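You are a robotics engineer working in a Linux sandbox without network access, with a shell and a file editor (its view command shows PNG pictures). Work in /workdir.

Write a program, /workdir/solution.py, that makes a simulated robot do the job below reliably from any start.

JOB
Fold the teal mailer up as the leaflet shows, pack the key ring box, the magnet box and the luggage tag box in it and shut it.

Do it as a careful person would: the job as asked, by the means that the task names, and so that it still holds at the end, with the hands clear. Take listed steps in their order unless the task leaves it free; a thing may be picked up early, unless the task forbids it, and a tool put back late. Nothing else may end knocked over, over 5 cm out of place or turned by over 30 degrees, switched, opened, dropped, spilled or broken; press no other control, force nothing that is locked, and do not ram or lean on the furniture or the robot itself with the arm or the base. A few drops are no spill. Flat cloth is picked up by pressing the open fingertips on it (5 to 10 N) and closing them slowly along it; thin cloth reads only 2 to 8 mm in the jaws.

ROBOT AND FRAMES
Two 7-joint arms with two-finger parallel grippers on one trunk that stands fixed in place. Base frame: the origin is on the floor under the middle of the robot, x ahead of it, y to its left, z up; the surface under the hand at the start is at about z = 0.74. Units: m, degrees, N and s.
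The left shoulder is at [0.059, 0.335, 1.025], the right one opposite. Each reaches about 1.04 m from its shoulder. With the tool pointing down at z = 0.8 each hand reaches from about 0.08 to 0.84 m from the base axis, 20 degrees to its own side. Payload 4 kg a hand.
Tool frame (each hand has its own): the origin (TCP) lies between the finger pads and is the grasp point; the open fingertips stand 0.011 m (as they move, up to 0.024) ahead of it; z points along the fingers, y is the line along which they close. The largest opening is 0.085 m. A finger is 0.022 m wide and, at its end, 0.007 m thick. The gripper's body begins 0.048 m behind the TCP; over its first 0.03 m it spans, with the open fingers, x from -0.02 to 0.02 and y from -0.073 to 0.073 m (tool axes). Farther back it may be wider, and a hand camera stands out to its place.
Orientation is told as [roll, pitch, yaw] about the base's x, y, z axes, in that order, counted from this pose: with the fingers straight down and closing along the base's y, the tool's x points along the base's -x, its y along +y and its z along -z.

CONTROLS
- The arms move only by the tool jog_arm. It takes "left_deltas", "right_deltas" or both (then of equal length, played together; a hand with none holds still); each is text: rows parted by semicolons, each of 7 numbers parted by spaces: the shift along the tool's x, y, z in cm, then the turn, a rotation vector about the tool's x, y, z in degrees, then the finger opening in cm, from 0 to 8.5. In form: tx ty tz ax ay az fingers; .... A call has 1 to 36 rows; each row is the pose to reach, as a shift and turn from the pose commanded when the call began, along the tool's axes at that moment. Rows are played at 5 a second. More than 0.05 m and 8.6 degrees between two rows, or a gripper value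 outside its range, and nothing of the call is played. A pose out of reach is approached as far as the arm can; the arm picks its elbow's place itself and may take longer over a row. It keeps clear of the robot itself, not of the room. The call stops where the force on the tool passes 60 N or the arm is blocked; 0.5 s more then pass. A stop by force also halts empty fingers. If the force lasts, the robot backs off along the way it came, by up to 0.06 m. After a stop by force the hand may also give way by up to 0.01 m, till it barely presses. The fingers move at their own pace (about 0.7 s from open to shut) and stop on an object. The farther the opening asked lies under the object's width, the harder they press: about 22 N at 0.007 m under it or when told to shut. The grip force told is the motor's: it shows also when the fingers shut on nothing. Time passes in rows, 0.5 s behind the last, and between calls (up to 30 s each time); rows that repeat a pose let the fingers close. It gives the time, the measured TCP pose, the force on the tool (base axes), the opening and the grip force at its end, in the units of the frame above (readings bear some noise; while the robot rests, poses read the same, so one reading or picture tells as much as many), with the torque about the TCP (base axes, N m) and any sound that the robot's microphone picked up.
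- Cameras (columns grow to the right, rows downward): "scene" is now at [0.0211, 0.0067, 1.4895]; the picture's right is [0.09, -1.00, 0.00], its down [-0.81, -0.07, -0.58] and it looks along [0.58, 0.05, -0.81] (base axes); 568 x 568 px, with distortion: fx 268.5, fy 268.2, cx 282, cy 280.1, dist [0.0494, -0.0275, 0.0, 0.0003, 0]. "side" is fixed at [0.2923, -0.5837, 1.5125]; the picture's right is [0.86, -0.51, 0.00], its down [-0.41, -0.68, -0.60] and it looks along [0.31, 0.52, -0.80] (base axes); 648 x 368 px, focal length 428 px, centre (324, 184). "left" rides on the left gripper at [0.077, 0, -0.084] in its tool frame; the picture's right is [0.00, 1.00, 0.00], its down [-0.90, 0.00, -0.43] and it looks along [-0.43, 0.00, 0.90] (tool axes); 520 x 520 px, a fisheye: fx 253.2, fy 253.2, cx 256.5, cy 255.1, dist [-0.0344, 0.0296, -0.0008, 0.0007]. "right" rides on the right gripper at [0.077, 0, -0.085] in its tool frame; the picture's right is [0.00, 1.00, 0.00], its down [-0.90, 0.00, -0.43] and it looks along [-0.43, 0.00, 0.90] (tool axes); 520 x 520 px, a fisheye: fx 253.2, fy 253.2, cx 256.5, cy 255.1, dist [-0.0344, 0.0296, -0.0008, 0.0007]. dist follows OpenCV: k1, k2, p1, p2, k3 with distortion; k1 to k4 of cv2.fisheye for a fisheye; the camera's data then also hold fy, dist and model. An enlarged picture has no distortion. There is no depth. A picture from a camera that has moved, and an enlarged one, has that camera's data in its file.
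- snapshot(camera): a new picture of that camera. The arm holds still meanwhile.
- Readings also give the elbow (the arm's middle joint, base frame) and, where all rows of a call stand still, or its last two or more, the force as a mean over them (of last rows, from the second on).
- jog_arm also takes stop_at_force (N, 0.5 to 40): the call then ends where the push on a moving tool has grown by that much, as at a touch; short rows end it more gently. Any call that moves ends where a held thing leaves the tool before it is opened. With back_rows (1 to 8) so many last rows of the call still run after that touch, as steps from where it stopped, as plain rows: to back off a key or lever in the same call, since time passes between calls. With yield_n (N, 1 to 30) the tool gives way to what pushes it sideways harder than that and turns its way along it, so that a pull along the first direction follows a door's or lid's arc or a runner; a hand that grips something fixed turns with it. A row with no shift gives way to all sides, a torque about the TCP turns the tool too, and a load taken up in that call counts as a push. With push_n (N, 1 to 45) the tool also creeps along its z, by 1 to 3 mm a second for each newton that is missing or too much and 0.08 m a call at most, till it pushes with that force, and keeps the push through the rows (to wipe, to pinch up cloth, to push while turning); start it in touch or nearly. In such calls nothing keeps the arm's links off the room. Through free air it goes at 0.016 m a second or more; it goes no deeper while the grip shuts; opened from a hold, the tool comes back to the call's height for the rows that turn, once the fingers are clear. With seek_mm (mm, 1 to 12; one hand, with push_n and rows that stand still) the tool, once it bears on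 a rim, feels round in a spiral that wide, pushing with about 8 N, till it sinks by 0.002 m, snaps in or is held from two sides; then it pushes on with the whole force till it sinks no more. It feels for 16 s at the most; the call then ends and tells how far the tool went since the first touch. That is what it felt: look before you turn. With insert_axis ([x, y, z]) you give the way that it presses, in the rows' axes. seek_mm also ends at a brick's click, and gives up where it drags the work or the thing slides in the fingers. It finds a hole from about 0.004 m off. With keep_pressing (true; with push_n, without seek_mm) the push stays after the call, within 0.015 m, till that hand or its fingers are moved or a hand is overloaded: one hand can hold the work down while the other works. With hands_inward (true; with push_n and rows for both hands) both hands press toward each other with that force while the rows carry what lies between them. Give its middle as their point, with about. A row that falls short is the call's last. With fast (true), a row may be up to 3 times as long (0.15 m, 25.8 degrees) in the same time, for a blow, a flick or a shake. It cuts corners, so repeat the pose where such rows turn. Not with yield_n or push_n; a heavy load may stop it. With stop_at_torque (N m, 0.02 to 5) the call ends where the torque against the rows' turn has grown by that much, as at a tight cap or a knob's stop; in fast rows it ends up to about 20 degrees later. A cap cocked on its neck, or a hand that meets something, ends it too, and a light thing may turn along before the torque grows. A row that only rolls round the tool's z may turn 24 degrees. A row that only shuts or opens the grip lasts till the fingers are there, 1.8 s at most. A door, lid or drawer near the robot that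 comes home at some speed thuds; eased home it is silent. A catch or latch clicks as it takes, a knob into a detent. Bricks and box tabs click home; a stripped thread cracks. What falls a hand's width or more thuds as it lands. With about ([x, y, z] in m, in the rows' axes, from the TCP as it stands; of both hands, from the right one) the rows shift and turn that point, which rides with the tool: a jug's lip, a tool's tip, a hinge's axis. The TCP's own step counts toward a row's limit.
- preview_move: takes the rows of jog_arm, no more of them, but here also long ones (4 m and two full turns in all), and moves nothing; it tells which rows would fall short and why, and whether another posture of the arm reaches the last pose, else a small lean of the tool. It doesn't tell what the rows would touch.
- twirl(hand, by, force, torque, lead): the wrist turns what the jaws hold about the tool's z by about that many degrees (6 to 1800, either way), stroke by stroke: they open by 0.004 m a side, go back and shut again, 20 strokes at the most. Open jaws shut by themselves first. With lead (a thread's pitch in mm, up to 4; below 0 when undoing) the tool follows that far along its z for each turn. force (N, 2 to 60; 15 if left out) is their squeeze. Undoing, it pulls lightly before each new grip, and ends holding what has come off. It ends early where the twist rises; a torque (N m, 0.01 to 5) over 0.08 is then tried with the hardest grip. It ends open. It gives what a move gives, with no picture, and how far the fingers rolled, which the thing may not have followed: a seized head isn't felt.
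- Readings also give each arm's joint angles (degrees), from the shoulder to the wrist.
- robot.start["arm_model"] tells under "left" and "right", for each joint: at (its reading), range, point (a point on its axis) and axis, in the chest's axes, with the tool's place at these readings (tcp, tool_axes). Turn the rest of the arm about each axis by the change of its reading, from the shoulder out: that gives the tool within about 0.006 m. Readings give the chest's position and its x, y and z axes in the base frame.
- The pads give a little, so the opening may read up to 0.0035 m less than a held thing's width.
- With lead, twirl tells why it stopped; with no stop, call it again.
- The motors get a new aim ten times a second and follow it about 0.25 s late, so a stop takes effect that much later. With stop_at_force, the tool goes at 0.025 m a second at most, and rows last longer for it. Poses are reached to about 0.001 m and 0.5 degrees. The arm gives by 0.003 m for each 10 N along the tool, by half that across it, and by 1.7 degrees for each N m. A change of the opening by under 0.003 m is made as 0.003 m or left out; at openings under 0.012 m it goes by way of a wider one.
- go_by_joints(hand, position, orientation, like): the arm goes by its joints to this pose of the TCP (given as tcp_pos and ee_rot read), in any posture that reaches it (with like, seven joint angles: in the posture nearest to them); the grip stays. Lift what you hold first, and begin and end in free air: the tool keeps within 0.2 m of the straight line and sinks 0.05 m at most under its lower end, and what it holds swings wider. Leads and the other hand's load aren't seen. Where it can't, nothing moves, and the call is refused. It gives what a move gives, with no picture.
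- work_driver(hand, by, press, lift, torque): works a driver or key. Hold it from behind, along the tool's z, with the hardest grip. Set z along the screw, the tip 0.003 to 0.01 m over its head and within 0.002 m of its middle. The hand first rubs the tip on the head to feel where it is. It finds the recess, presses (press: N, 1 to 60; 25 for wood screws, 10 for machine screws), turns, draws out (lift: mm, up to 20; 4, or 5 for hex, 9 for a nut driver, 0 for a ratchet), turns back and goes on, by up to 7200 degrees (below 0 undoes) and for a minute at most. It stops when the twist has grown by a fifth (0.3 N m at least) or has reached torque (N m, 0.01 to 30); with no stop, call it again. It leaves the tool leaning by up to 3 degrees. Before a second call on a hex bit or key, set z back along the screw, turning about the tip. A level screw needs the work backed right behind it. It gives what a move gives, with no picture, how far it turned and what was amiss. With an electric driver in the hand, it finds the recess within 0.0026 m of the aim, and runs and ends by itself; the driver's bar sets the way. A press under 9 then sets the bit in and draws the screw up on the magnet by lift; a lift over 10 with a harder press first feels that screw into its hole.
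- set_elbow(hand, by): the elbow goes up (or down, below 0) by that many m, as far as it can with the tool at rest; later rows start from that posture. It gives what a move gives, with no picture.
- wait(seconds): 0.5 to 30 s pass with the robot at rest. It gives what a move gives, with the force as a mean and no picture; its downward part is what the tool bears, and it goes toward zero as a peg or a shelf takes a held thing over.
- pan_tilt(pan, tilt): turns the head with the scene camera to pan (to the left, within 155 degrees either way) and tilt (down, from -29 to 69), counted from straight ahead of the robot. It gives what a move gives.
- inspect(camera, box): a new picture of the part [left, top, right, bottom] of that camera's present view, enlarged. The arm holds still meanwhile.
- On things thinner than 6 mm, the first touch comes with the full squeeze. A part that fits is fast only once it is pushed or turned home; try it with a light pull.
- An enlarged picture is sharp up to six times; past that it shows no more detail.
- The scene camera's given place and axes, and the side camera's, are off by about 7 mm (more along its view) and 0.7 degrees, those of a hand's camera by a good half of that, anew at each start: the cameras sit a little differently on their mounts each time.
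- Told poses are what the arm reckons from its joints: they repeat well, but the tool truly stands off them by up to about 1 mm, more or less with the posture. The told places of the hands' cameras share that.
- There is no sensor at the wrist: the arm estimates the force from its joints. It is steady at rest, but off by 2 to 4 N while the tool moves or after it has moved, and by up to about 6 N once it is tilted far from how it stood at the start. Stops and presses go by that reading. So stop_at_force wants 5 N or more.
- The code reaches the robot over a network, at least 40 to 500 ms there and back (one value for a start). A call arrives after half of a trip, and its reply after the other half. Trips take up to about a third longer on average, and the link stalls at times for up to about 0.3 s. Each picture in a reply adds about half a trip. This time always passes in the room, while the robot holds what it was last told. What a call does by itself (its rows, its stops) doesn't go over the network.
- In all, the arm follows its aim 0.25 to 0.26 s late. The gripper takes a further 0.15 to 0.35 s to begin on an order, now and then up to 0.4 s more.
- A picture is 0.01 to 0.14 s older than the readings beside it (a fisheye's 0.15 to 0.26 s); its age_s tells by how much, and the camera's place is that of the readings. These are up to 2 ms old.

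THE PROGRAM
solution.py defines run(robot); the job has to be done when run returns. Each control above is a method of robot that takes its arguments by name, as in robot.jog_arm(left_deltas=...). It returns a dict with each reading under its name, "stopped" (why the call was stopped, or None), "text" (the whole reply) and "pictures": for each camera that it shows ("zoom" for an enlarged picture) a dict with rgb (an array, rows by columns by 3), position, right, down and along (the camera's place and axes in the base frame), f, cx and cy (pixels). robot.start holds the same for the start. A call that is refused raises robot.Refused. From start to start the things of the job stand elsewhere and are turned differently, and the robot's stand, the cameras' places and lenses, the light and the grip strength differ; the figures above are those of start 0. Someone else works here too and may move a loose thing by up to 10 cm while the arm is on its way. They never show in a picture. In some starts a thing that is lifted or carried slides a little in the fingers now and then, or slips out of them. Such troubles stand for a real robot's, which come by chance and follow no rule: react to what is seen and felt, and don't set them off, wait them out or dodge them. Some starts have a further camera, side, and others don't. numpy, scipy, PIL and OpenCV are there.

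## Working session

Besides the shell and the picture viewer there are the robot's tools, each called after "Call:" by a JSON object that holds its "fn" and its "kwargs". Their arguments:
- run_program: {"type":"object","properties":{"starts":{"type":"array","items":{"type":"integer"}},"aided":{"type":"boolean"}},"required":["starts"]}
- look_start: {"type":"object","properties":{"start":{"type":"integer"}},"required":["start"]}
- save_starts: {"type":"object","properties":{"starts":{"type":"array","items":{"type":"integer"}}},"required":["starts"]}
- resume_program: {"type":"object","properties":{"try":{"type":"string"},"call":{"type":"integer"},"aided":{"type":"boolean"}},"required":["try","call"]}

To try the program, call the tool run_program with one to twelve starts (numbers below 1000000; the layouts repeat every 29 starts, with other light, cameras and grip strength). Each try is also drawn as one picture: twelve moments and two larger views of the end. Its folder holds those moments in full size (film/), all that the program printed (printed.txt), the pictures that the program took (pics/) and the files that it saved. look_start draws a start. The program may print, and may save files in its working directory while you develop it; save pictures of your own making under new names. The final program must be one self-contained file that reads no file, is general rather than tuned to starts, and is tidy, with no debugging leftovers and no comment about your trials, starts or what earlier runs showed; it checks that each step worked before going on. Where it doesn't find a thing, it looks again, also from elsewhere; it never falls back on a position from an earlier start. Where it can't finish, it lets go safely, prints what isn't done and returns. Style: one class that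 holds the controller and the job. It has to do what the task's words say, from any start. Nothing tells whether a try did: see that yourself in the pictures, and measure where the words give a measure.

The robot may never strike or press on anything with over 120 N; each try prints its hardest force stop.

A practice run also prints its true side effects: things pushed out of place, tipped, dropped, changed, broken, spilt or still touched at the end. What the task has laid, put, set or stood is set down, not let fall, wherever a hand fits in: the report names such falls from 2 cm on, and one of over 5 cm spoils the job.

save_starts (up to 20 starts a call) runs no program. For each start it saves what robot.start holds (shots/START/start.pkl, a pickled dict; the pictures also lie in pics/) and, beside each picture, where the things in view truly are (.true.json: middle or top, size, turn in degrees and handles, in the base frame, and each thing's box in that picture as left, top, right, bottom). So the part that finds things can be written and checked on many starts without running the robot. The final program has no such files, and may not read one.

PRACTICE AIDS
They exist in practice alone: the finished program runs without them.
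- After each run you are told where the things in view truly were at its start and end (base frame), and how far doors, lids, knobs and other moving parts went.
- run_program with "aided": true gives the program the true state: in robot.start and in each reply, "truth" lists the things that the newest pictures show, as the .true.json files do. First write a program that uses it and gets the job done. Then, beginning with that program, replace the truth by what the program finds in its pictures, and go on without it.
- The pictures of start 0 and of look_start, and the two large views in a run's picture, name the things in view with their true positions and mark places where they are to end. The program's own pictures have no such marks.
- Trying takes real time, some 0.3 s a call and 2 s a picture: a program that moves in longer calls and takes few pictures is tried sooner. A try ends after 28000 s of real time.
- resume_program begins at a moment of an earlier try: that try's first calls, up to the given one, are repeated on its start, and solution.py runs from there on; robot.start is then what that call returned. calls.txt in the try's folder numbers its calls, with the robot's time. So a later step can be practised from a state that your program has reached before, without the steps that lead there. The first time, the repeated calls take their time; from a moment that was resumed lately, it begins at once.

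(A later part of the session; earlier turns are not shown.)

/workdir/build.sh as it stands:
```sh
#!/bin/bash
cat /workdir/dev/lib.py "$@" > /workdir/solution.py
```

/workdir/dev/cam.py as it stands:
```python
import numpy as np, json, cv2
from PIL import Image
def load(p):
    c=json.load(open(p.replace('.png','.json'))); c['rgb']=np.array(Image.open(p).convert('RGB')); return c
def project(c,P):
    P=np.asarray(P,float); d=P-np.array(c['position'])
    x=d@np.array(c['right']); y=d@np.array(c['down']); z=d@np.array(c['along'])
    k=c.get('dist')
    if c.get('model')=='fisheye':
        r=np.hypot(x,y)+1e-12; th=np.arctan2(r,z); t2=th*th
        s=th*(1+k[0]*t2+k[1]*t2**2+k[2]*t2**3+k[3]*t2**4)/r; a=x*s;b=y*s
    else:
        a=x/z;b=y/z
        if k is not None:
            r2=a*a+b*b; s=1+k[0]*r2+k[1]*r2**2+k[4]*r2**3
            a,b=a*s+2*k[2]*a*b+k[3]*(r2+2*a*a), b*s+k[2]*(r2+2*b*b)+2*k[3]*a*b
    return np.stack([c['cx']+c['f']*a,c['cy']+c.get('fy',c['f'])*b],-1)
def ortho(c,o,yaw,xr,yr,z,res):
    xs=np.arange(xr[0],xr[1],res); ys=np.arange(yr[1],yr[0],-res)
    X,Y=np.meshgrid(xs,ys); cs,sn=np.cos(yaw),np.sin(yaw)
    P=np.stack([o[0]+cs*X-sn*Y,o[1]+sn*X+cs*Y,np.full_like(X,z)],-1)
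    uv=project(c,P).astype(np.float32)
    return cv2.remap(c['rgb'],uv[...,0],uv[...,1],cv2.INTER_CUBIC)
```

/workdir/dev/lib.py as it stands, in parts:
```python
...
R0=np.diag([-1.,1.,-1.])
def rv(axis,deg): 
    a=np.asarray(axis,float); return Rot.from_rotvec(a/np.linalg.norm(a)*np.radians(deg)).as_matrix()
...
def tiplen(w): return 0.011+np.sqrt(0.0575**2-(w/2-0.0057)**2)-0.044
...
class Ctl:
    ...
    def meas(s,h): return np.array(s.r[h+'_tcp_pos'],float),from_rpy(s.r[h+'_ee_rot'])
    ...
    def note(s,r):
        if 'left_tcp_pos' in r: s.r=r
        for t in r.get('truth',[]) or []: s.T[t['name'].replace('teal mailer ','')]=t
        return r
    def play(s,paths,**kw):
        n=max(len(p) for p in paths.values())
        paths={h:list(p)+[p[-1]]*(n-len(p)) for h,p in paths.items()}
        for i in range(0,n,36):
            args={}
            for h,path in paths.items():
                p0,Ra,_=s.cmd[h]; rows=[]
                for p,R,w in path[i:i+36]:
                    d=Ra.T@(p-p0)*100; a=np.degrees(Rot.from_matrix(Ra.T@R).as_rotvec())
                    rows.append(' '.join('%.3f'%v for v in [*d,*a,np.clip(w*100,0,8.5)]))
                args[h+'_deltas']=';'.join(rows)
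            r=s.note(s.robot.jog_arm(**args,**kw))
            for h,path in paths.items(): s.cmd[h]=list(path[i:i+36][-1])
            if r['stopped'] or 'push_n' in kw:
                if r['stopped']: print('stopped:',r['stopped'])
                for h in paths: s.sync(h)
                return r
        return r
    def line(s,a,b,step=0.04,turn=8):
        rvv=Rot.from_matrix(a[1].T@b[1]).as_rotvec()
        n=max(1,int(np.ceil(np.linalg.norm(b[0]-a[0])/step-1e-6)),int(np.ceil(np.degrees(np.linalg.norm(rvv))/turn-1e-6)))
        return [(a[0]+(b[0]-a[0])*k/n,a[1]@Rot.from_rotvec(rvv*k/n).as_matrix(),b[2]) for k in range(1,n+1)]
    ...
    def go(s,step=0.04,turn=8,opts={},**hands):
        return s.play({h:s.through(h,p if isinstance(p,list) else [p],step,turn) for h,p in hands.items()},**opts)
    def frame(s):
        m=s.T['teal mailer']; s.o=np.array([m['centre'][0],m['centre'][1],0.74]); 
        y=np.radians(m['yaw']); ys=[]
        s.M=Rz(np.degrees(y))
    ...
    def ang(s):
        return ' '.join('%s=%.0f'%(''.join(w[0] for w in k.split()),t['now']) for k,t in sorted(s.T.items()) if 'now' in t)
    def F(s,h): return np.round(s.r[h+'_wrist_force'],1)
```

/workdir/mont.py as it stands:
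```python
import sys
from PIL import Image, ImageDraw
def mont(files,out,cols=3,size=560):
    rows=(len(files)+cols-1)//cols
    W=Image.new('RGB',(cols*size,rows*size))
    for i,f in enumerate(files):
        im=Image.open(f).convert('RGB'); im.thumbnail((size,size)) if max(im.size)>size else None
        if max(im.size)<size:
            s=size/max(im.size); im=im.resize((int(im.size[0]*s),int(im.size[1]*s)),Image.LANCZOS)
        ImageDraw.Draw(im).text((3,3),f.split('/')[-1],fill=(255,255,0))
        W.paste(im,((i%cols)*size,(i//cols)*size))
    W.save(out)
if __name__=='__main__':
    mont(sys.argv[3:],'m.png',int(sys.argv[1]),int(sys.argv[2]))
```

Call:
{"fn": "run_program", "kwargs": {"starts": [8], "aided": true}}

```text
start 8: the program ran to its end; ended at 10 s after 7 calls; force stops 0; side effects: none; picture: runs/004_start8/film.png
truly, at the start (base frame, m): teal mailer middle [0.459, 0.048, 0.741], turned -89.0 degrees; key ring box middle [0.623, 0.255, 0.748], turned -148.0 degrees; teal mailer inside top [0.463, 0.048, 0.743], turned -89.0 degrees; magnet box middle [0.521, -0.246, 0.748], turned -138.0 degrees; luggage tag box middle [0.626, 0.408, 0.748], turned 128.0 degrees; teal mailer right back ear middle [0.543, -0.068, 0.741], turned to 0.0 degrees (shut 90.0, open 0.0); teal mailer right wall top middle [0.462, -0.117, 0.741], turned to -0.0 degrees (shut 90.0, open 0.0); teal mailer right outer wall middle [0.461, -0.082, 0.741], turned to -0.0 degrees (shut 90.0, open 0.0); teal mailer right inner wall middle [0.463, -0.151, 0.741], turned to -0.0 degrees (shut 90.0, open 0.0); teal mailer right lid wing middle [0.625, -0.059, 0.741], turned to 0.0 degrees (shut 90.0, open 0.0); teal mailer back wall middle [0.542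, 0.049, 0.741], turned to -0.0 degrees (shut 90.0, open 0.0); teal mailer right front ear middle [0.38, -0.071, 0.741], turned to -0.0 degrees (shut 90.0, open 0.0); teal mailer lid middle [0.623, 0.051, 0.741], turned to -0.0 degrees (shut 90.0, open 0.0); teal mailer front wall middle [0.376, 0.046, 0.741], turned to 0.0 degrees (shut 90.0, open 0.0); teal mailer left inner wall middle [0.455, 0.247, 0.741], turned to -0.0 degrees (shut 90.0, open 0.0); teal mailer tuck flap middle [0.701, 0.052, 0.741], turned to -0.0 degrees (shut 90.0, open 0.0)
truly, at the end (base frame, m): teal mailer middle [0.459, 0.048, 0.741], turned -89.0 degrees; key ring box middle [0.623, 0.255, 0.748], turned -148.0 degrees; teal mailer inside top [0.463, 0.048, 0.743], turned -89.0 degrees; magnet box middle [0.521, -0.246, 0.748], turned -138.0 degrees; luggage tag box middle [0.626, 0.408, 0.748], turned 128.0 degrees; teal mailer left outer wall middle [0.457, 0.178, 0.741], turned to -0.0 degrees (shut 90.0, open 0.0); teal mailer left wall top middle [0.456, 0.213, 0.741], turned to -0.0 degrees (shut 90.0, open 0.0); teal mailer left front ear middle [0.375, 0.164, 0.741], turned to -0.0 degrees (shut 90.0, open 0.0); teal mailer left back ear middle [0.538, 0.167, 0.741], turned to 0.0 degrees (shut 90.0, open 0.0); teal mailer left inner wall middle [0.455, 0.247, 0.741], turned to -0.0 degrees (shut 90.0, open 0.0); teal mailer front wall middle [0.376, 0.046, 0.741], turned to 0.0 degrees (shut 90.0, open 0.0); teal mailer back wall middle [0.542, 0.049, 0.741], turned to -0.0 degrees (shut 90.0, open 0.0); teal mailer left lid wing middle [0.621, 0.161, 0.741], turned to 0.0 degrees (shut 90.0, open 0.0); teal mailer lid middle [0.623, 0.051, 0.741], turned to -0.0 degrees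 (shut 90.0, open 0.0); teal mailer right inner wall middle [0.463, -0.151, 0.741], turned to -0.0 degrees (shut 90.0, open 0.0); teal mailer right front ear middle [0.38, -0.071, 0.741], turned to -0.0 degrees (shut 90.0, open 0.0)
truly, parts that move: teal mailer right back ear turns from 90 (shut) to 0 (open) degrees: 0 at the start, 0 to 0 on the way, 0 at the end; teal mailer right wall top turns from 90 (shut) to 0 (open) degrees: -0 at the start, -0 to -0 on the way, -0 at the end; teal mailer right outer wall turns from 90 (shut) to 0 (open) degrees: -0 at the start, -0 to -0 on the way, -0 at the end; teal mailer right inner wall turns from 90 (shut) to 0 (open) degrees: -0 at the start, -0 to -0 on the way, -0 at the end; teal mailer right lid wing turns from 90 (shut) to 0 (open) degrees: 0 at the start, 0 to 0 on the way, 0 at the end; teal mailer back wall turns from 90 (shut) to 0 (open) degrees: -0 at the start, -0 to -0 on the way, -0 at the end; teal mailer right front ear turns from 90 (shut) to 0 (open) degrees: -0 at the start, -0 to -0 on the way, -0 at the end; teal mailer lid turns from 90 (shut) to 0 (open) degrees: -0 at the start, -0 to -0 on the way, -0 at the end
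2.395714282989502 t: 4.0
left_tcp_pos: [0.4493, 0.1501, 0.9499]
left_ee_rot: [51.5, -90.0, -141.5]
left_wrist_force: [0.1, 0.0, 0.1]
left_ft_torque: [-0.26, -0.24, -0.14]
left_opening: 0.0853
left_finger_force: 0.0
left_joint angles: [-14.9, 56.3, 5.2, 112.8, -73.2, 97.4, -9.2]
left_elbow: [0.3971, 0.4251, 1.258]
right_tcp_pos: [0.3497, -0.3498, 0.9503]
right_ee_rot: [-0.1, -0.1, 0.0]
right_wrist_force: [-0.3, 0.5, -0.4]
right_ft_torque: [-0.16, 0.0, 0.06]
right_opening: 0.0853
right_finger_force: 0.1
right_joint angles: [-46.7, 8.5, -47.2, 120.0, 7.8, 54.3, 175.3]
right_elbow: [0.0937, -0.377, 1.4422]
left joints allow a turn about the tool's z of: [190.0, -170.0]
right joints allow a turn about the tool's z of: [360.0, 0.0]
chest position: [-0.0, -0.0002, 1.0249]
chest axes: [[1.0, 0.0, 0.0], [0.0, 1.0, 0.0], [0.0, 0.0, 1.0]]
head pan, tilt: [0.3, 55.0] []
t: 9.9
left_tcp_pos: [0.4499, 0.1503, 0.9502]
left_ee_rot: [90.0, 0.0, 179.9]
left_wrist_force: [-0.1, -1.7, 0.4]
left_ft_torque: [-0.11, -0.34, -0.15]
left_opening: 0.0
left_finger_force: 27.3
left_joint angles: [-21.5, 56.4, -4.3, 112.4, -70.4, 90.3, 78.2]
left_elbow: [0.3838, 0.464, 1.2581]
right_tcp_pos: [0.3497, -0.3497, 0.9502]
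right_ee_rot: [-0.1, -0.1, 0.0]
right_wrist_force: [-0.3, 0.4, -0.5]
right_ft_torque: [-0.15, -0.01, 0.06]
right_opening: 0.0853
right_finger_force: 0.0
right_joint angles: [-46.6, 8.5, -47.2, 120.0, 7.8, 54.4, 175.2]
right_elbow: [0.0937, -0.377, 1.4422]
left joints allow a turn about the tool's z of: [100.0, -260.0]
chest position: [-0.0, -0.0002, 1.0249]
chest axes: [[1.0, 0.0, 0.0], [0.0, 1.0, 0.0], [0.0, 0.0, 1.0]]
head pan, tilt: [0.3, 55.0]
```

```bash
cd /workdir; D=$(ls -d runs/* | tail -1); python3 mont.py 3 568 $D/pics/*_zoom.png
```

```text
(no output)
```

View /workdir/m.png

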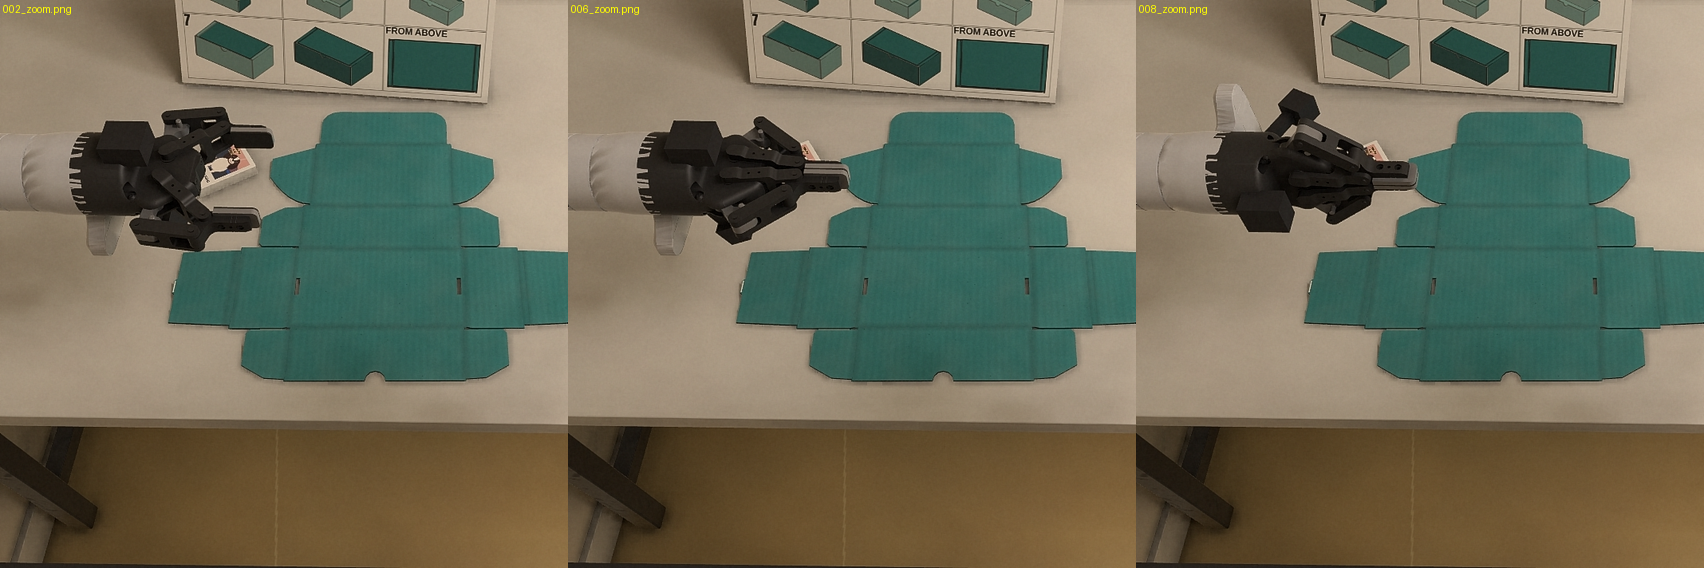

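```bash
cd /workdir; cat > dev/e1.py <<'E'
import pickle
def run(robot):
    c=Ctl(robot)
    cam=robot.start['pictures']['scene']
    p=np.array([0.45,-0.1,0.95]); mid=p+np.array([0,0.07,0])
    d=mid-cam['position']; d[1]=0; d/=np.linalg.norm(d)
    z=np.array([0,-1.,0]); out=[]
    c.go(right=(np.array([0.35,-0.45,0.95]),R0,0.085))
    for x,w in [(-d,0.085),(-d,0.0),(np.cross(d,z),0.0)]:
        R=np.stack([x,np.cross(z,x),z],1)
        c.go(left=[(p,R,w)]*5)
        r=robot.inspect(camera='scene',box=[215,195,365,345])
        out.append((c.meas('left'),r['pictures']['zoom']))
    pickle.dump(out,open('out.pkl','wb'))
E
./build.sh dev/e1.py
```

```text
(no output)
```

Call:
{"fn": "run_program", "kwargs": {"starts": [8]}}

```text
start 8: the program ran to its end; ended at 14 s after 7 calls; force stops 0; side effects: none; picture: runs/005_start8/film.png
truly, at the start (base frame, m): teal mailer middle [0.459, 0.048, 0.741], turned -89.0 degrees; key ring box middle [0.623, 0.255, 0.748], turned -148.0 degrees; teal mailer inside top [0.463, 0.048, 0.743], turned -89.0 degrees; magnet box middle [0.521, -0.246, 0.748], turned -138.0 degrees; luggage tag box middle [0.626, 0.408, 0.748], turned 128.0 degrees; teal mailer right back ear middle [0.543, -0.068, 0.741], turned to 0.0 degrees (shut 90.0, open 0.0); teal mailer right wall top middle [0.462, -0.117, 0.741], turned to -0.0 degrees (shut 90.0, open 0.0); teal mailer right outer wall middle [0.461, -0.082, 0.741], turned to -0.0 degrees (shut 90.0, open 0.0); teal mailer right inner wall middle [0.463, -0.151, 0.741], turned to -0.0 degrees (shut 90.0, open 0.0); teal mailer right lid wing middle [0.625, -0.059, 0.741], turned to 0.0 degrees (shut 90.0, open 0.0); teal mailer back wall middle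 [0.542, 0.049, 0.741], turned to -0.0 degrees (shut 90.0, open 0.0); teal mailer right front ear middle [0.38, -0.071, 0.741], turned to -0.0 degrees (shut 90.0, open 0.0); teal mailer lid middle [0.623, 0.051, 0.741], turned to -0.0 degrees (shut 90.0, open 0.0); teal mailer front wall middle [0.376, 0.046, 0.741], turned to 0.0 degrees (shut 90.0, open 0.0); teal mailer left inner wall middle [0.455, 0.247, 0.741], turned to -0.0 degrees (shut 90.0, open 0.0); teal mailer tuck flap middle [0.701, 0.052, 0.741], turned to -0.0 degrees (shut 90.0, open 0.0)
truly, at the end (base frame, m): teal mailer middle [0.459, 0.048, 0.741], turned -89.0 degrees; key ring box middle [0.623, 0.255, 0.748], turned -148.0 degrees; teal mailer inside top [0.463, 0.048, 0.743], turned -89.0 degrees; magnet box middle [0.521, -0.246, 0.748], turned -138.0 degrees; luggage tag box middle [0.626, 0.408, 0.748], turned 128.0 degrees; teal mailer right outer wall middle [0.461, -0.082, 0.741], turned to -0.0 degrees (shut 90.0, open 0.0); teal mailer right wall top middle [0.462, -0.117, 0.741], turned to -0.0 degrees (shut 90.0, open 0.0); teal mailer right inner wall middle [0.463, -0.151, 0.741], turned to -0.0 degrees (shut 90.0, open 0.0); teal mailer right front ear middle [0.38, -0.071, 0.741], turned to -0.0 degrees (shut 90.0, open 0.0); teal mailer right back ear middle [0.543, -0.068, 0.741], turned to 0.0 degrees (shut 90.0, open 0.0); teal mailer front wall middle [0.376, 0.046, 0.741], turned to 0.0 degrees (shut 90.0, open 0.0); teal mailer back wall middle [0.542, 0.049, 0.741], turned to -0.0 degrees (shut 90.0, open 0.0); teal mailer right lid wing middle [0.625, -0.059, 0.741], turned to 0.0 degrees (shut 90.0, open 0.0); teal mailer lid middle [0.623, 0.051, 0.741], turned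 to -0.0 degrees (shut 90.0, open 0.0); teal mailer left front ear middle [0.375, 0.164, 0.741], turned to -0.0 degrees (shut 90.0, open 0.0); teal mailer left outer wall middle [0.457, 0.178, 0.741], turned to -0.0 degrees (shut 90.0, open 0.0)
truly, parts that move: teal mailer right back ear turns from 90 (shut) to 0 (open) degrees: 0 at the start, 0 to 0 on the way, 0 at the end; teal mailer right wall top turns from 90 (shut) to 0 (open) degrees: -0 at the start, -0 to -0 on the way, -0 at the end; teal mailer right outer wall turns from 90 (shut) to 0 (open) degrees: -0 at the start, -0 to -0 on the way, -0 at the end; teal mailer right inner wall turns from 90 (shut) to 0 (open) degrees: -0 at the start, -0 to -0 on the way, -0 at the end; teal mailer right lid wing turns from 90 (shut) to 0 (open) degrees: 0 at the start, 0 to 0 on the way, 0 at the end; teal mailer back wall turns from 90 (shut) to 0 (open) degrees: -0 at the start, -0 to -0 on the way, -0 at the end; teal mailer right front ear turns from 90 (shut) to 0 (open) degrees: -0 at the start, -0 to -0 on the way, -0 at the end; teal mailer lid turns from 90 (shut) to 0 (open) degrees: -0 at the start, -0 to -0 on the way, -0 at the end
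```

```bash
cd /workdir; D=$(ls -d runs/* | tail -1); ls $D; python3 - $D <<'E'
import sys,pickle,glob; sys.path.insert(0,'/workdir/dev')
from cam import *
out=pickle.load(open(glob.glob(sys.argv[1]+'/**/out.pkl',recursive=True)[0],'rb'))
ims=[]
for i,((p,R),c) in enumerate(out):
    res=0.00035
    zs=np.arange(0.04,-0.19,-res); us=np.arange(-0.11,0.11,res)
    U,Z=np.meshgrid(us,zs[::-1])
    ax=R[:,1] if i<2 else R[:,0]
    P=p+U[...,None]*ax+Z[...,None]*R[:,2]
    uv=project(c,P).astype(np.float32)
    im=cv2.remap(c['rgb'],uv[...,0],uv[...,1],cv2.INTER_CUBIC)
    im=(255*(im/255.)**0.55).astype(np.uint8)
    for u in range(-100,101,20):
        k=int((u/1000+0.11)/res); cv2.line(im,(k,0),(k,2000),(255,255,0) if u==0 else (200,200,200),1); cv2.putText(im,str(u),(k+2,12),0,0.4,(255,0,0))
    for u in range(-180,41,20):
        k=int((u/1000-zs[-1])/res); cv2.line(im,(0,k),(2000,k),(255,255,0) if u==0 else (200,200,200),1); cv2.putText(im,str(u),(2,k-2),0,0.4,(255,0,0))
    ims.append(im)
Image.fromarray(np.hstack(ims)).save('m.png')
E
```

```text
calls.txt
film
film.png
out.pkl
pics
printed.txt
solution.py
```

View /workdir/m.png

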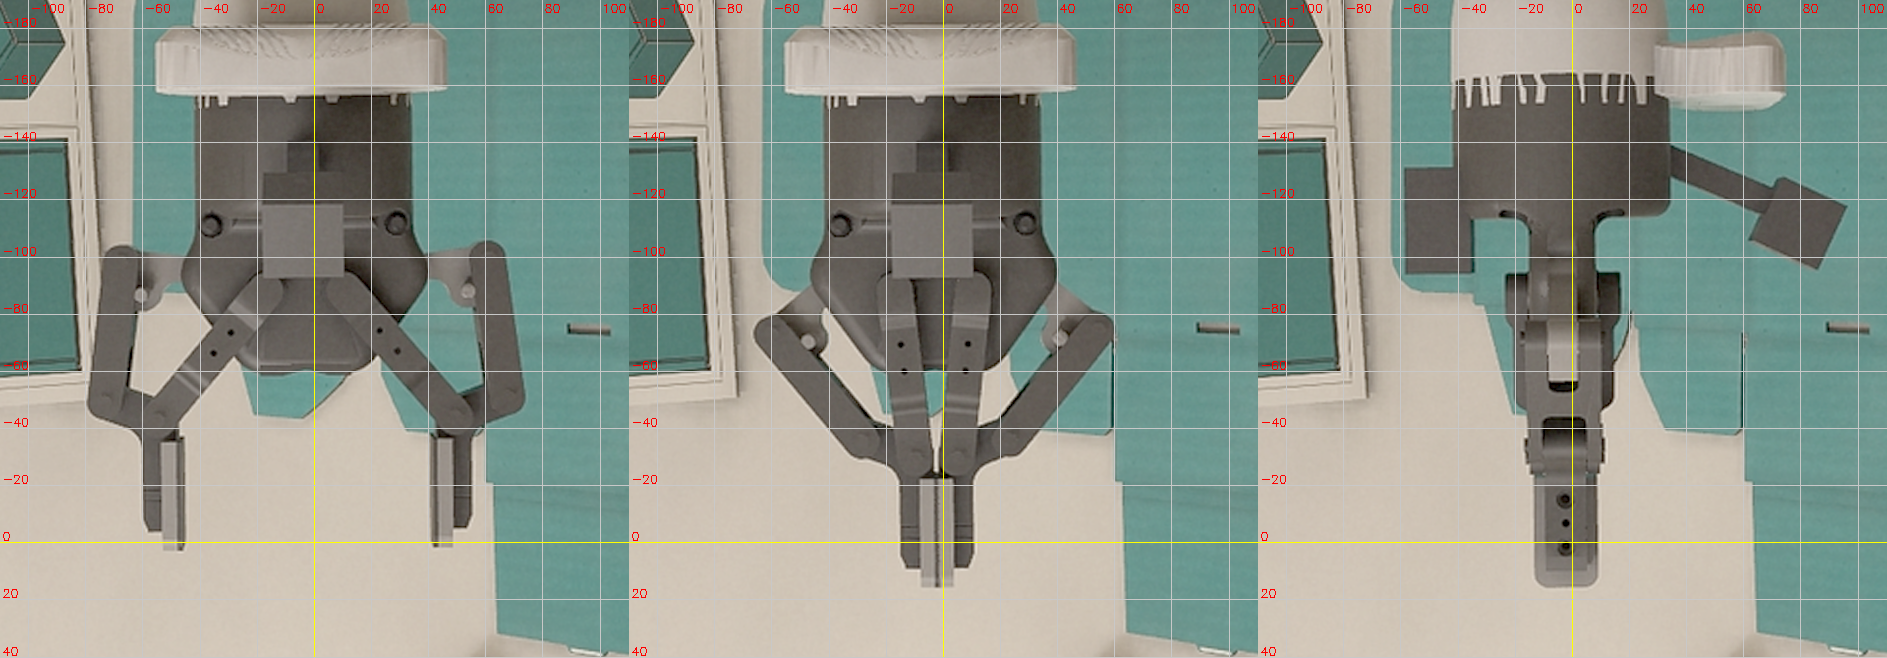

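```bash
cd /workdir; cat >> dev/lib.py <<'E'
    def ori(s,yaw=0,lean=0,toward=0):
        """camera side points to mailer direction yaw (deg, 0=+X); hand leans by lean toward direction 'toward'"""
        x=np.array([np.cos(np.radians(yaw)),np.sin(np.radians(yaw)),0]); z=np.array([0,0,-1.])
        R=np.stack([x,np.cross(z,x),z],1)
        t=np.radians(toward)
        return s.M@rv([-np.sin(t),np.cos(t),0],lean)@R
    def tip(s,xyz,R,w=0.,off=(0,0,0)):
        """pose that puts the tool point off (mm, from the middle of the tips) at xyz"""
        return (s.P(*xyz)-R@(np.array([0,0,tiplen(w)])+np.array(off)/1000),R,w)
    def where(s,h,off=(0,0,0)):
        p,R=s.meas(h); w=s.r[h+'_opening']
        return np.round(s.M.T@(p+R@(np.array([0,0,tiplen(w)])+np.array(off)/1000)-s.o)*1000,1)
    def shift(s,h,d,w=None):
        p,R,w0=s.cmd[h]; return (p+s.M@np.array(d)/1000,R,w0 if w is None else w)
    def look(s,cam='scene',zoom=True,size=170,at=(0,30,30)):
        if zoom and cam=='scene':
            c=s.robot.start['pictures']['scene'] if 'scene' in s.robot.start.get('pictures',{}) and not hasattr(s,'sc') else s.sc
            d=s.P(*at)-c['position']; z=d@c['along']; u=c['cx']+c['f']*(d@c['right'])/z; v=c['cy']+c['f']*(d@c['down'])/z
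            r=s.robot.inspect(camera='scene',box=[int(u-size/2),int(v-size/2),int(u+size/2),int(v+size/2)])
        else: r=s.robot.snapshot(camera=cam)
        return s.note(r)
E
cat > dev/e2.py <<'E'
def run(robot):
    c=Ctl(robot); c.frame()
    RL=c.ori(-90,30,180); RR=c.ori(-90,0,0)
    # right hand: closing axis along Y, camera toward -X
    RR=c.ori(180,10,-90)
    c.go(left=c.tip((-60,10,60),RL),right=c.tip((50,-125,60),RR))
    c.go(left=c.tip((-60,10,15),RL),right=c.tip((50,-125,10),RR))
    r=c.go(right=c.tip((50,-125,-5),RR),step=0.001,opts=dict(stop_at_force=5))
    print('touch R',c.where('right'),c.F('right'),r['t'])
    r=c.go(left=c.tip((-60,10,-5),RL),step=0.001,opts=dict(stop_at_force=8))
    print('touch L',c.where('left'),c.F('left'),r['t'])
    r=c.note(robot.wait(seconds=0.5)); print(c.where('left'),c.F('left'),c.where('right'),c.F('right'))
    for k in range(4):
        c.go(right=c.shift('right',(0,0,0.4))); print(c.where('right'),c.F('right'),c.where('left'),c.F('left'))
        if c.F('right')[2]<1.5: break
    z0=c.where('right')[2]
    r=c.go(right=c.shift('right',(0,12,0)),step=0.001,opts=dict(stop_at_force=5))
    print('edge',c.where('right'),c.F('right'),c.F('left'))
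    y0=c.where('right')[1]
    c.look(); print(c.ang())
    for dy,dz in [(0.3,2),(0.5,2),(1,2),(1,2),(2,2),(3,2),(3,1)]:
        c.go(right=c.shift('right',(0,dy,dz))); c.look(); print(c.where('right'),c.F('right'),c.ang(),c.T['teal mailer']['centre'])
E
./build.sh dev/e2.py
cat > last.sh <<'E'
#!/bin/bash
ls -d /workdir/runs/* | tail -${1:-1} | head -1
E
chmod +x last.sh
```

```text
(no output)
```

Call:
{"fn": "run_program", "kwargs": {"starts": [8], "aided": true}}

```text
start 8: the program ran to its end; ended at 22 s after 22 calls; force stops 0; side effects: gift mailer is still touched; picture: runs/006_start8/film.png
truly, at the start (base frame, m): teal mailer middle [0.459, 0.048, 0.741], turned -89.0 degrees; key ring box middle [0.623, 0.255, 0.748], turned -148.0 degrees; teal mailer inside top [0.463, 0.048, 0.743], turned -89.0 degrees; magnet box middle [0.521, -0.246, 0.748], turned -138.0 degrees; luggage tag box middle [0.626, 0.408, 0.748], turned 128.0 degrees; teal mailer right back ear middle [0.543, -0.068, 0.741], turned to 0.0 degrees (shut 90.0, open 0.0); teal mailer right wall top middle [0.462, -0.117, 0.741], turned to -0.0 degrees (shut 90.0, open 0.0); teal mailer right outer wall middle [0.461, -0.082, 0.741], turned to -0.0 degrees (shut 90.0, open 0.0); teal mailer right inner wall middle [0.463, -0.151, 0.741], turned to -0.0 degrees (shut 90.0, open 0.0); teal mailer right lid wing middle [0.625, -0.059, 0.741], turned to 0.0 degrees (shut 90.0, open 0.0); teal mailer back wall middle [0.542, 0.049, 0.741], turned to -0.0 degrees (shut 90.0, open 0.0); teal mailer right front ear middle [0.38, -0.071, 0.741], turned to -0.0 degrees (shut 90.0, open 0.0); teal mailer lid middle [0.623, 0.051, 0.741], turned to -0.0 degrees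 (shut 90.0, open 0.0); teal mailer front wall middle [0.376, 0.046, 0.741], turned to 0.0 degrees (shut 90.0, open 0.0); teal mailer left inner wall middle [0.455, 0.247, 0.741], turned to -0.0 degrees (shut 90.0, open 0.0); teal mailer tuck flap middle [0.701, 0.052, 0.741], turned to -0.0 degrees (shut 90.0, open 0.0)
truly, at the end (base frame, m): teal mailer middle [0.459, 0.048, 0.741], turned -89.0 degrees; key ring box middle [0.623, 0.255, 0.748], turned -148.0 degrees; teal mailer inside top [0.463, 0.048, 0.743], turned -89.0 degrees; magnet box middle [0.521, -0.246, 0.748], turned -138.0 degrees; luggage tag box middle [0.626, 0.408, 0.748], turned 128.0 degrees; teal mailer left outer wall middle [0.457, 0.178, 0.742], turned to 0.0 degrees (shut 90.0, open 0.0); teal mailer front wall middle [0.376, 0.046, 0.741], turned to -0.0 degrees (shut 90.0, open 0.0); teal mailer right front ear middle [0.38, -0.071, 0.742], turned to 0.0 degrees (shut 90.0, open 0.0); teal mailer left back ear middle [0.538, 0.167, 0.742], turned to 0.0 degrees (shut 90.0, open 0.0); teal mailer left wall top middle [0.456, 0.213, 0.742], turned to -0.0 degrees (shut 90.0, open 0.0); teal mailer left front ear middle [0.375, 0.164, 0.742], turned to 0.0 degrees (shut 90.0, open 0.0); teal mailer back wall middle [0.542, 0.049, 0.741], turned to -0.0 degrees (shut 90.0, open 0.0); teal mailer left inner wall middle [0.455, 0.247, 0.742], turned to -0.0 degrees (shut 90.0, open 0.0); teal mailer right outer wall middle [0.462, -0.082, 0.742], turned to 0.0 degrees (shut 90.0, open 0.0); teal mailer left lid wing middle [0.621, 0.161, 0.742], turned to 0.0 degrees (shut 90.0, open 0.0); teal mailer right wall top middle [0.462, -0.117, 0.742], turned to -0.0 degrees (shut 90.0, open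 0.0)
truly, parts that move: teal mailer right back ear turns from 90 (shut) to 0 (open) degrees: 0 at the start, 0 to 0 on the way, 0 at the end; teal mailer right wall top turns from 90 (shut) to 0 (open) degrees: -0 at the start, -0 to -0 on the way, -0 at the end; teal mailer right outer wall turns from 90 (shut) to 0 (open) degrees: -0 at the start, -0 to -0 on the way, 0 at the end; teal mailer right inner wall turns from 90 (shut) to 0 (open) degrees: -0 at the start, -0 to -0 on the way, -0 at the end; teal mailer right lid wing turns from 90 (shut) to 0 (open) degrees: 0 at the start, 0 to 0 on the way, 0 at the end; teal mailer back wall turns from 90 (shut) to 0 (open) degrees: -0 at the start, -0 to -0 on the way, -0 at the end; teal mailer right front ear turns from 90 (shut) to 0 (open) degrees: -0 at the start, -0 to -0 on the way, 0 at the end; teal mailer lid turns from 90 (shut) to 0 (open) degrees: -0 at the start, -0 to -0 on the way, 0 at the end
stopped: stopped in row 13 (right hand): the force on the tool changed by as much as was asked; the commanded pose now lies on the row's line, as far along as the tool got
touch R [  49.6 -125.2    0.6] [ 0.3  0.4 -0.9] 7.1
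stopped: stopped in row 16 (left hand): the force on the tool changed by as much as was asked; the commanded pose now lies on the row's line, as far along as the tool got
touch L [-60.2   9.8   4.4] [-0.8 -1.5  1.6] 10.9
[-60.2   9.8   4.4] [-0.5 -1.7  1.7] [  49.6 -125.1    0.6] [ 0.5  0.3 -1.2]
[  49.7 -125.1    0.6] [ 0.5  0.2 -1.3] [-60.2   9.8   4.4] [-0.9 -2.   1.7]
stopped: stopped in row 10 (right hand): the force on the tool changed by as much as was asked; the commanded pose now lies on the row's line, as far along as the tool got
edge [  49.4 -117.4    2. ] [ 0.9 -1.6  0.8] [-0.7 -1.9  0.3]
bw=0 fw=-0 lbe=0 lfe=0 liw=-0 llw=0 low=0 lwt=-0 l=0 rbe=0 rfe=0 riw=-0 rlw=0 row=0 rwt=-0 tf=-0
[  49.8 -118.4    2.6] [-0.3 -1.1 -0.8] bw=0 fw=-0 lbe=0 lfe=0 liw=-0 llw=0 low=0 lwt=-0 l=0 rbe=0 rfe=0 riw=-0 rlw=0 row=0 rwt=-0 tf=-0 [0.459, 0.048, 0.742]
[  49.2 -116.8    5. ] [-1.1  2.  -1. ] bw=0 fw=-0 lbe=0 lfe=0 liw=-0 llw=0 low=0 lwt=-0 l=0 rbe=0 rfe=0 riw=-0 rlw=0 row=0 rwt=-0 tf=-0 [0.459, 0.048, 0.742]
[  49.1 -115.7    7.1] [-0.5 -1.5 -1.3] bw=0 fw=-0 lbe=0 lfe=0 liw=-0 llw=0 low=0 lwt=-0 l=0 rbe=0 rfe=0 riw=-0 rlw=0 row=0 rwt=-0 tf=-0 [0.459, 0.048, 0.742]
[  49.2 -114.8    9. ] [-1.7  0.8 -1.6] bw=0 fw=-0 lbe=0 lfe=0 liw=-0 llw=0 low=0 lwt=-0 l=0 rbe=0 rfe=0 riw=-0 rlw=0 row=0 rwt=-0 tf=-0 [0.459, 0.048, 0.742]
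[  49.1 -112.7   11.3] [-1.   0.1 -1.8] bw=0 fw=-0 lbe=0 lfe=0 liw=-0 llw=0 low=0 lwt=-0 l=0 rbe=0 rfe=0 riw=-0 rlw=0 row=0 rwt=-0 tf=-0 [0.459, 0.048, 0.742]
[  49.2 -109.5   12.4] [-0.6  0.  -1.8] bw=0 fw=-0 lbe=0 lfe=0 liw=-0 llw=0 low=0 lwt=-0 l=0 rbe=0 rfe=0 riw=-0 rlw=0 row=0 rwt=-0 tf=-0 [0.459, 0.048, 0.742]
[  49.7 -107.3   13.6] [ 0.1 -0.2 -1.3] bw=-0 fw=-0 lbe=0 lfe=0 liw=-0 llw=0 low=0 lwt=-0 l=0 rbe=0 rfe=0 riw=-0 rlw=0 row=0 rwt=-0 tf=-0 [0.459, 0.048, 0.741]
```

```bash
cd /workdir; sed -i "s/if r\['stopped'\]: print('stopped:',r\['stopped'\])/if r['stopped'] and 'by as much' not in r['stopped']: print('stopped:',r['stopped'][:150])/" dev/lib.py; cat > dev/e2.py <<'E'
def run(robot):
    c=Ctl(robot); c.frame()
    RL=c.ori(-90,30,180)
    RR=c.ori(180,0,-90)
    c.go(left=c.tip((-60,10,60),RL),right=c.tip((50,-125,60),RR))
    c.go(left=c.tip((-60,10,15),RL),right=c.tip((50,-125,10),RR))
    r=c.go(left=c.tip((-60,10,-5),RL),step=0.002,opts=dict(stop_at_force=8))
    c.go(left=c.shift('left',(0,0,-3)));print('hold',c.where('left'),c.F('left'))
    for yaw,tilt in [(180,0),(180,-4),(180,4),(90,0),(90,-3)]:
        RR=c.ori(yaw,tilt,-90)
        c.go(right=c.shift('right',(0,-15,10)))
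        c.go(right=c.tip((50,-132,8),RR))
        r=c.go(right=c.tip((50,-132,-5),RR),step=0.002,opts=dict(stop_at_force=5))
        print(yaw,tilt,'touch R',c.where('right'),c.F('right'))
        r=c.go(right=c.shift('right',(0,0,-0.3)));print(c.where('right'),c.F('right'))
        r=c.go(right=c.shift('right',(0,16,0)),step=0.002,opts=dict(stop_at_force=6))
        print('edge',r['stopped'] is not None,c.where('right'),c.F('right'),c.F('left'))
        for dy,dz in [(1.5,0),(0.5,3),(1,4)]:
            c.go(right=c.shift('right',(0,dy,dz)),step=0.002); print(c.where('right'),c.F('right'))
        c.look(); print(c.T['front wall']['now'],c.T['teal mailer']['centre'])
E
./build.sh dev/e2.py
```

```text
(no output)
```

Call:
{"fn": "run_program", "kwargs": {"starts": [8], "aided": true}}

```text
start 8: the program ran to its end; ended at 58 s after 49 calls; force stops 0; side effects: gift mailer is still touched; picture: runs/007_start8/film.png
truly, at the start (base frame, m): teal mailer middle [0.459, 0.048, 0.741], turned -89.0 degrees; key ring box middle [0.623, 0.255, 0.748], turned -148.0 degrees; teal mailer inside top [0.463, 0.048, 0.743], turned -89.0 degrees; magnet box middle [0.521, -0.246, 0.748], turned -138.0 degrees; luggage tag box middle [0.626, 0.408, 0.748], turned 128.0 degrees; teal mailer right back ear middle [0.543, -0.068, 0.741], turned to 0.0 degrees (shut 90.0, open 0.0); teal mailer right wall top middle [0.462, -0.117, 0.741], turned to -0.0 degrees (shut 90.0, open 0.0); teal mailer right outer wall middle [0.461, -0.082, 0.741], turned to -0.0 degrees (shut 90.0, open 0.0); teal mailer right inner wall middle [0.463, -0.151, 0.741], turned to -0.0 degrees (shut 90.0, open 0.0); teal mailer right lid wing middle [0.625, -0.059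, 0.741], turned to 0.0 degrees (shut 90.0, open 0.0); teal mailer back wall middle [0.542, 0.049, 0.741], turned to -0.0 degrees (shut 90.0, open 0.0); teal mailer right front ear middle [0.38, -0.071, 0.741], turned to -0.0 degrees (shut 90.0, open 0.0); teal mailer lid middle [0.623, 0.051, 0.741], turned to -0.0 degrees (shut 90.0, open 0.0); teal mailer front wall middle [0.376, 0.046, 0.741], turned to 0.0 degrees (shut 90.0, open 0.0); teal mailer left inner wall middle [0.455, 0.247, 0.741], turned to -0.0 degrees (shut 90.0, open 0.0); teal mailer tuck flap middle [0.701, 0.052, 0.741], turned to -0.0 degrees (shut 90.0, open 0.0)
truly, at the end (base frame, m): teal mailer middle [0.468, 0.049, 0.741], turned -86.0 degrees; key ring box middle [0.623, 0.255, 0.748], turned -148.0 degrees; teal mailer inside top [0.472, 0.05, 0.743], turned -86.0 degrees; magnet box middle [0.521, -0.246, 0.748], turned -138.0 degrees; luggage tag box middle [0.626, 0.408, 0.748], turned 128.0 degrees; teal mailer left outer wall middle [0.459, 0.179, 0.742], turned to 0.0 degrees (shut 90.0, open 0.0); teal mailer front wall middle [0.386, 0.044, 0.742], turned to 0.0 degrees (shut 90.0, open 0.0); teal mailer right front ear middle [0.395, -0.074, 0.742], turned to 0.0 degrees (shut 90.0, open 0.0); teal mailer left back ear middle [0.542, 0.172, 0.742], turned to 0.0 degrees (shut 90.0, open 0.0); teal mailer left wall top middle [0.457, 0.214, 0.742], turned to -0.0 degrees (shut 90.0, open 0.0); teal mailer left front ear middle [0.379, 0.161, 0.742], turned to 0.0 degrees (shut 90.0, open 0.0); teal mailer back wall middle [0.551, 0.055, 0.741], turned to -0.0 degrees (shut 90.0, open 0.0); teal mailer left inner wall middle [0.455, 0.248, 0.742], turned to -0.0 degrees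 (shut 90.0, open 0.0); teal mailer right outer wall middle [0.477, -0.08, 0.741], turned to -0.0 degrees (shut 90.0, open 0.0); teal mailer left lid wing middle [0.625, 0.171, 0.742], turned to 0.0 degrees (shut 90.0, open 0.0); teal mailer right wall top middle [0.48, -0.115, 0.741], turned to 0.0 degrees (shut 90.0, open 0.0)
truly, parts that move: teal mailer right back ear turns from 90 (shut) to 0 (open) degrees: 0 at the start, 0 to 0 on the way, 0 at the end; teal mailer right wall top turns from 90 (shut) to 0 (open) degrees: -0 at the start, -0 to -0 on the way, 0 at the end; teal mailer right outer wall turns from 90 (shut) to 0 (open) degrees: -0 at the start, -0 to -0 on the way, -0 at the end; teal mailer right inner wall turns from 90 (shut) to 0 (open) degrees: -0 at the start, -0 to -0 on the way, -0 at the end; teal mailer right lid wing turns from 90 (shut) to 0 (open) degrees: 0 at the start, 0 to 0 on the way, 0 at the end; teal mailer back wall turns from 90 (shut) to 0 (open) degrees: -0 at the start, -0 to -0 on the way, -0 at the end; teal mailer right front ear turns from 90 (shut) to 0 (open) degrees: -0 at the start, -0 to -0 on the way, 0 at the end; teal mailer lid turns from 90 (shut) to 0 (open) degrees: -0 at the start, -0 to -0 on the way, 0 at the end
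hold [-60.1  10.4   3.8] [-0.8  0.1  7.2]
180 0 touch R [  50.4 -132.1   -0.4] [-0.1 -0.7 -0.7]
[  50.3 -132.1   -0.4] [-0.1 -0.5 -1.2]
edge False [  50.7 -116.6   -0.5] [-1.4  0.  -1.3] [ 1.3 -0.5  2.5]
[ 4.970e+01 -1.149e+02 -1.000e-01] [-1.7 -0.7 -1.2]
[  49.7 -113.3    2.6] [-1.   1.9  0.3]
[  50.2 -113.2    6.3] [ 0.5 -0.1 -1.7]
0.1 [0.464, 0.049, 0.741]
180 -4 touch R [ 4.950e+01 -1.316e+02 -1.000e-01] [0.6 0.3 0.5]
[ 4.950e+01 -1.315e+02 -1.000e-01] [0.5 0.3 0.3]
edge False [  50.  -115.1    0. ] [-0.4  0.  -0.4] [ 0.1 -1.2  1. ]
[ 5.010e+01 -1.141e+02 -1.000e-01] [-1.  -0.6 -1.3]
[  50.  -113.9    2.4] [ 0.2 -0.1  0. ]
[  49.3 -113.2    6.3] [ 0.  -0.1 -1.4]
0.1 [0.464, 0.049, 0.741]
180 4 touch R [  50.1 -132.1    0. ] [0.6 0.4 1.1]
[  49.9 -132.     0. ] [0.7 0.6 0.6]
edge False [  49.8 -116.4    0. ] [-0.1 -0.5 -1.7] [ 0.3 -1.1  0.7]
[  49.8 -114.7    0. ] [-0.3  0.5 -0.8]
[  50.3 -115.     2.3] [-0.6  0.2 -1.7]
[  49.8 -113.4    6.2] [ 0.3  0.  -2.3]
0.1 [0.464, 0.049, 0.741]
90 0 touch R [  49.5 -131.8   -0.3] [-0.5 -0.3 -0.1]
[  49.5 -131.8   -0.3] [-0.4 -0.3 -0.5]
edge False [  49.7 -115.9   -0.2] [-1.  -1.7  0.2] [ 0.6 -1.1  0.9]
[  49.5 -115.1   -0.2] [-1.7 -1.7 -0.7]
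[  50.  -113.8    2.6] [ 0.1 -0.3 -3. ]
[  50.  -112.9    6.6] [-0.2  0.1 -1.2]
0.0 [0.468, 0.049, 0.742]
90 -3 touch R [  50.5 -131.9    0.2] [-0.1 -0.4  0. ]
[  50.5 -131.8    0.2] [ 0.2 -0.3 -0.2]
edge False [  50.5 -116.3    0.4] [0.2 0.2 0.2] [ 0.3 -1.   1. ]
[  50.6 -114.     0.2] [ 0.3  0.2 -0.9]
[  50.5 -114.8    2.7] [-0.7 -0.3 -1.1]
[  50.5 -113.4    7.8] [ 0.6  0.1 -1.6]
0.0 [0.468, 0.049, 0.741]
```

```bash
cd /workdir; sed -i '1a np.set_printoptions(suppress=True,linewidth=200)' dev/lib.py; cat > dev/e2.py <<'E'
def run(robot):
    c=Ctl(robot); c.frame()
    RL=c.ori(-90,30,180)
    RR=c.ori(180,0,-90)
    c.go(left=c.tip((-20,0,60),RL),right=c.tip((30,-125,60),RR))
    c.go(left=c.tip((-20,0,12),RL),right=c.tip((30,-135,10),RR))
    r=c.go(left=c.tip((-20,0,-5),RL),step=0.002,opts=dict(stop_at_force=8))
    c.go(left=[tuple(c.cmd['left'])]*5,opts=dict(push_n=20,keep_pressing=True));print('hold',c.where('left'),c.F('left'),c.r['text'][:300])
    for yaw,tilt in [(180,0),(180,-4),(180,4),(90,0),(90,-3)]:
        RR=c.ori(yaw,tilt,-90)
        c.go(right=c.shift('right',(0,-15,10)))
        c.go(right=c.tip((30,-130,8),RR))
        r=c.go(right=c.tip((30,-130,-5),RR),step=0.002,opts=dict(stop_at_force=5))
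        print(yaw,tilt,'touch R',c.where('right'),c.F('right'))
        r=c.go(right=c.shift('right',(0,14,0)),step=0.002,opts=dict(stop_at_force=6))
        print('edge',r['stopped'] is not None,c.where('right'),c.F('right'),c.F('left'))
        for dy,dz in [(1.5,0),(0.5,3),(1,4)]:
            c.go(right=c.shift('right',(0,dy,dz)),step=0.002); print(c.where('right'),c.F('right'))
        c.look(); print(c.T['front wall']['now'],c.T['teal mailer']['centre'])
E
./build.sh dev/e2.py
```

```text
(no output)
```

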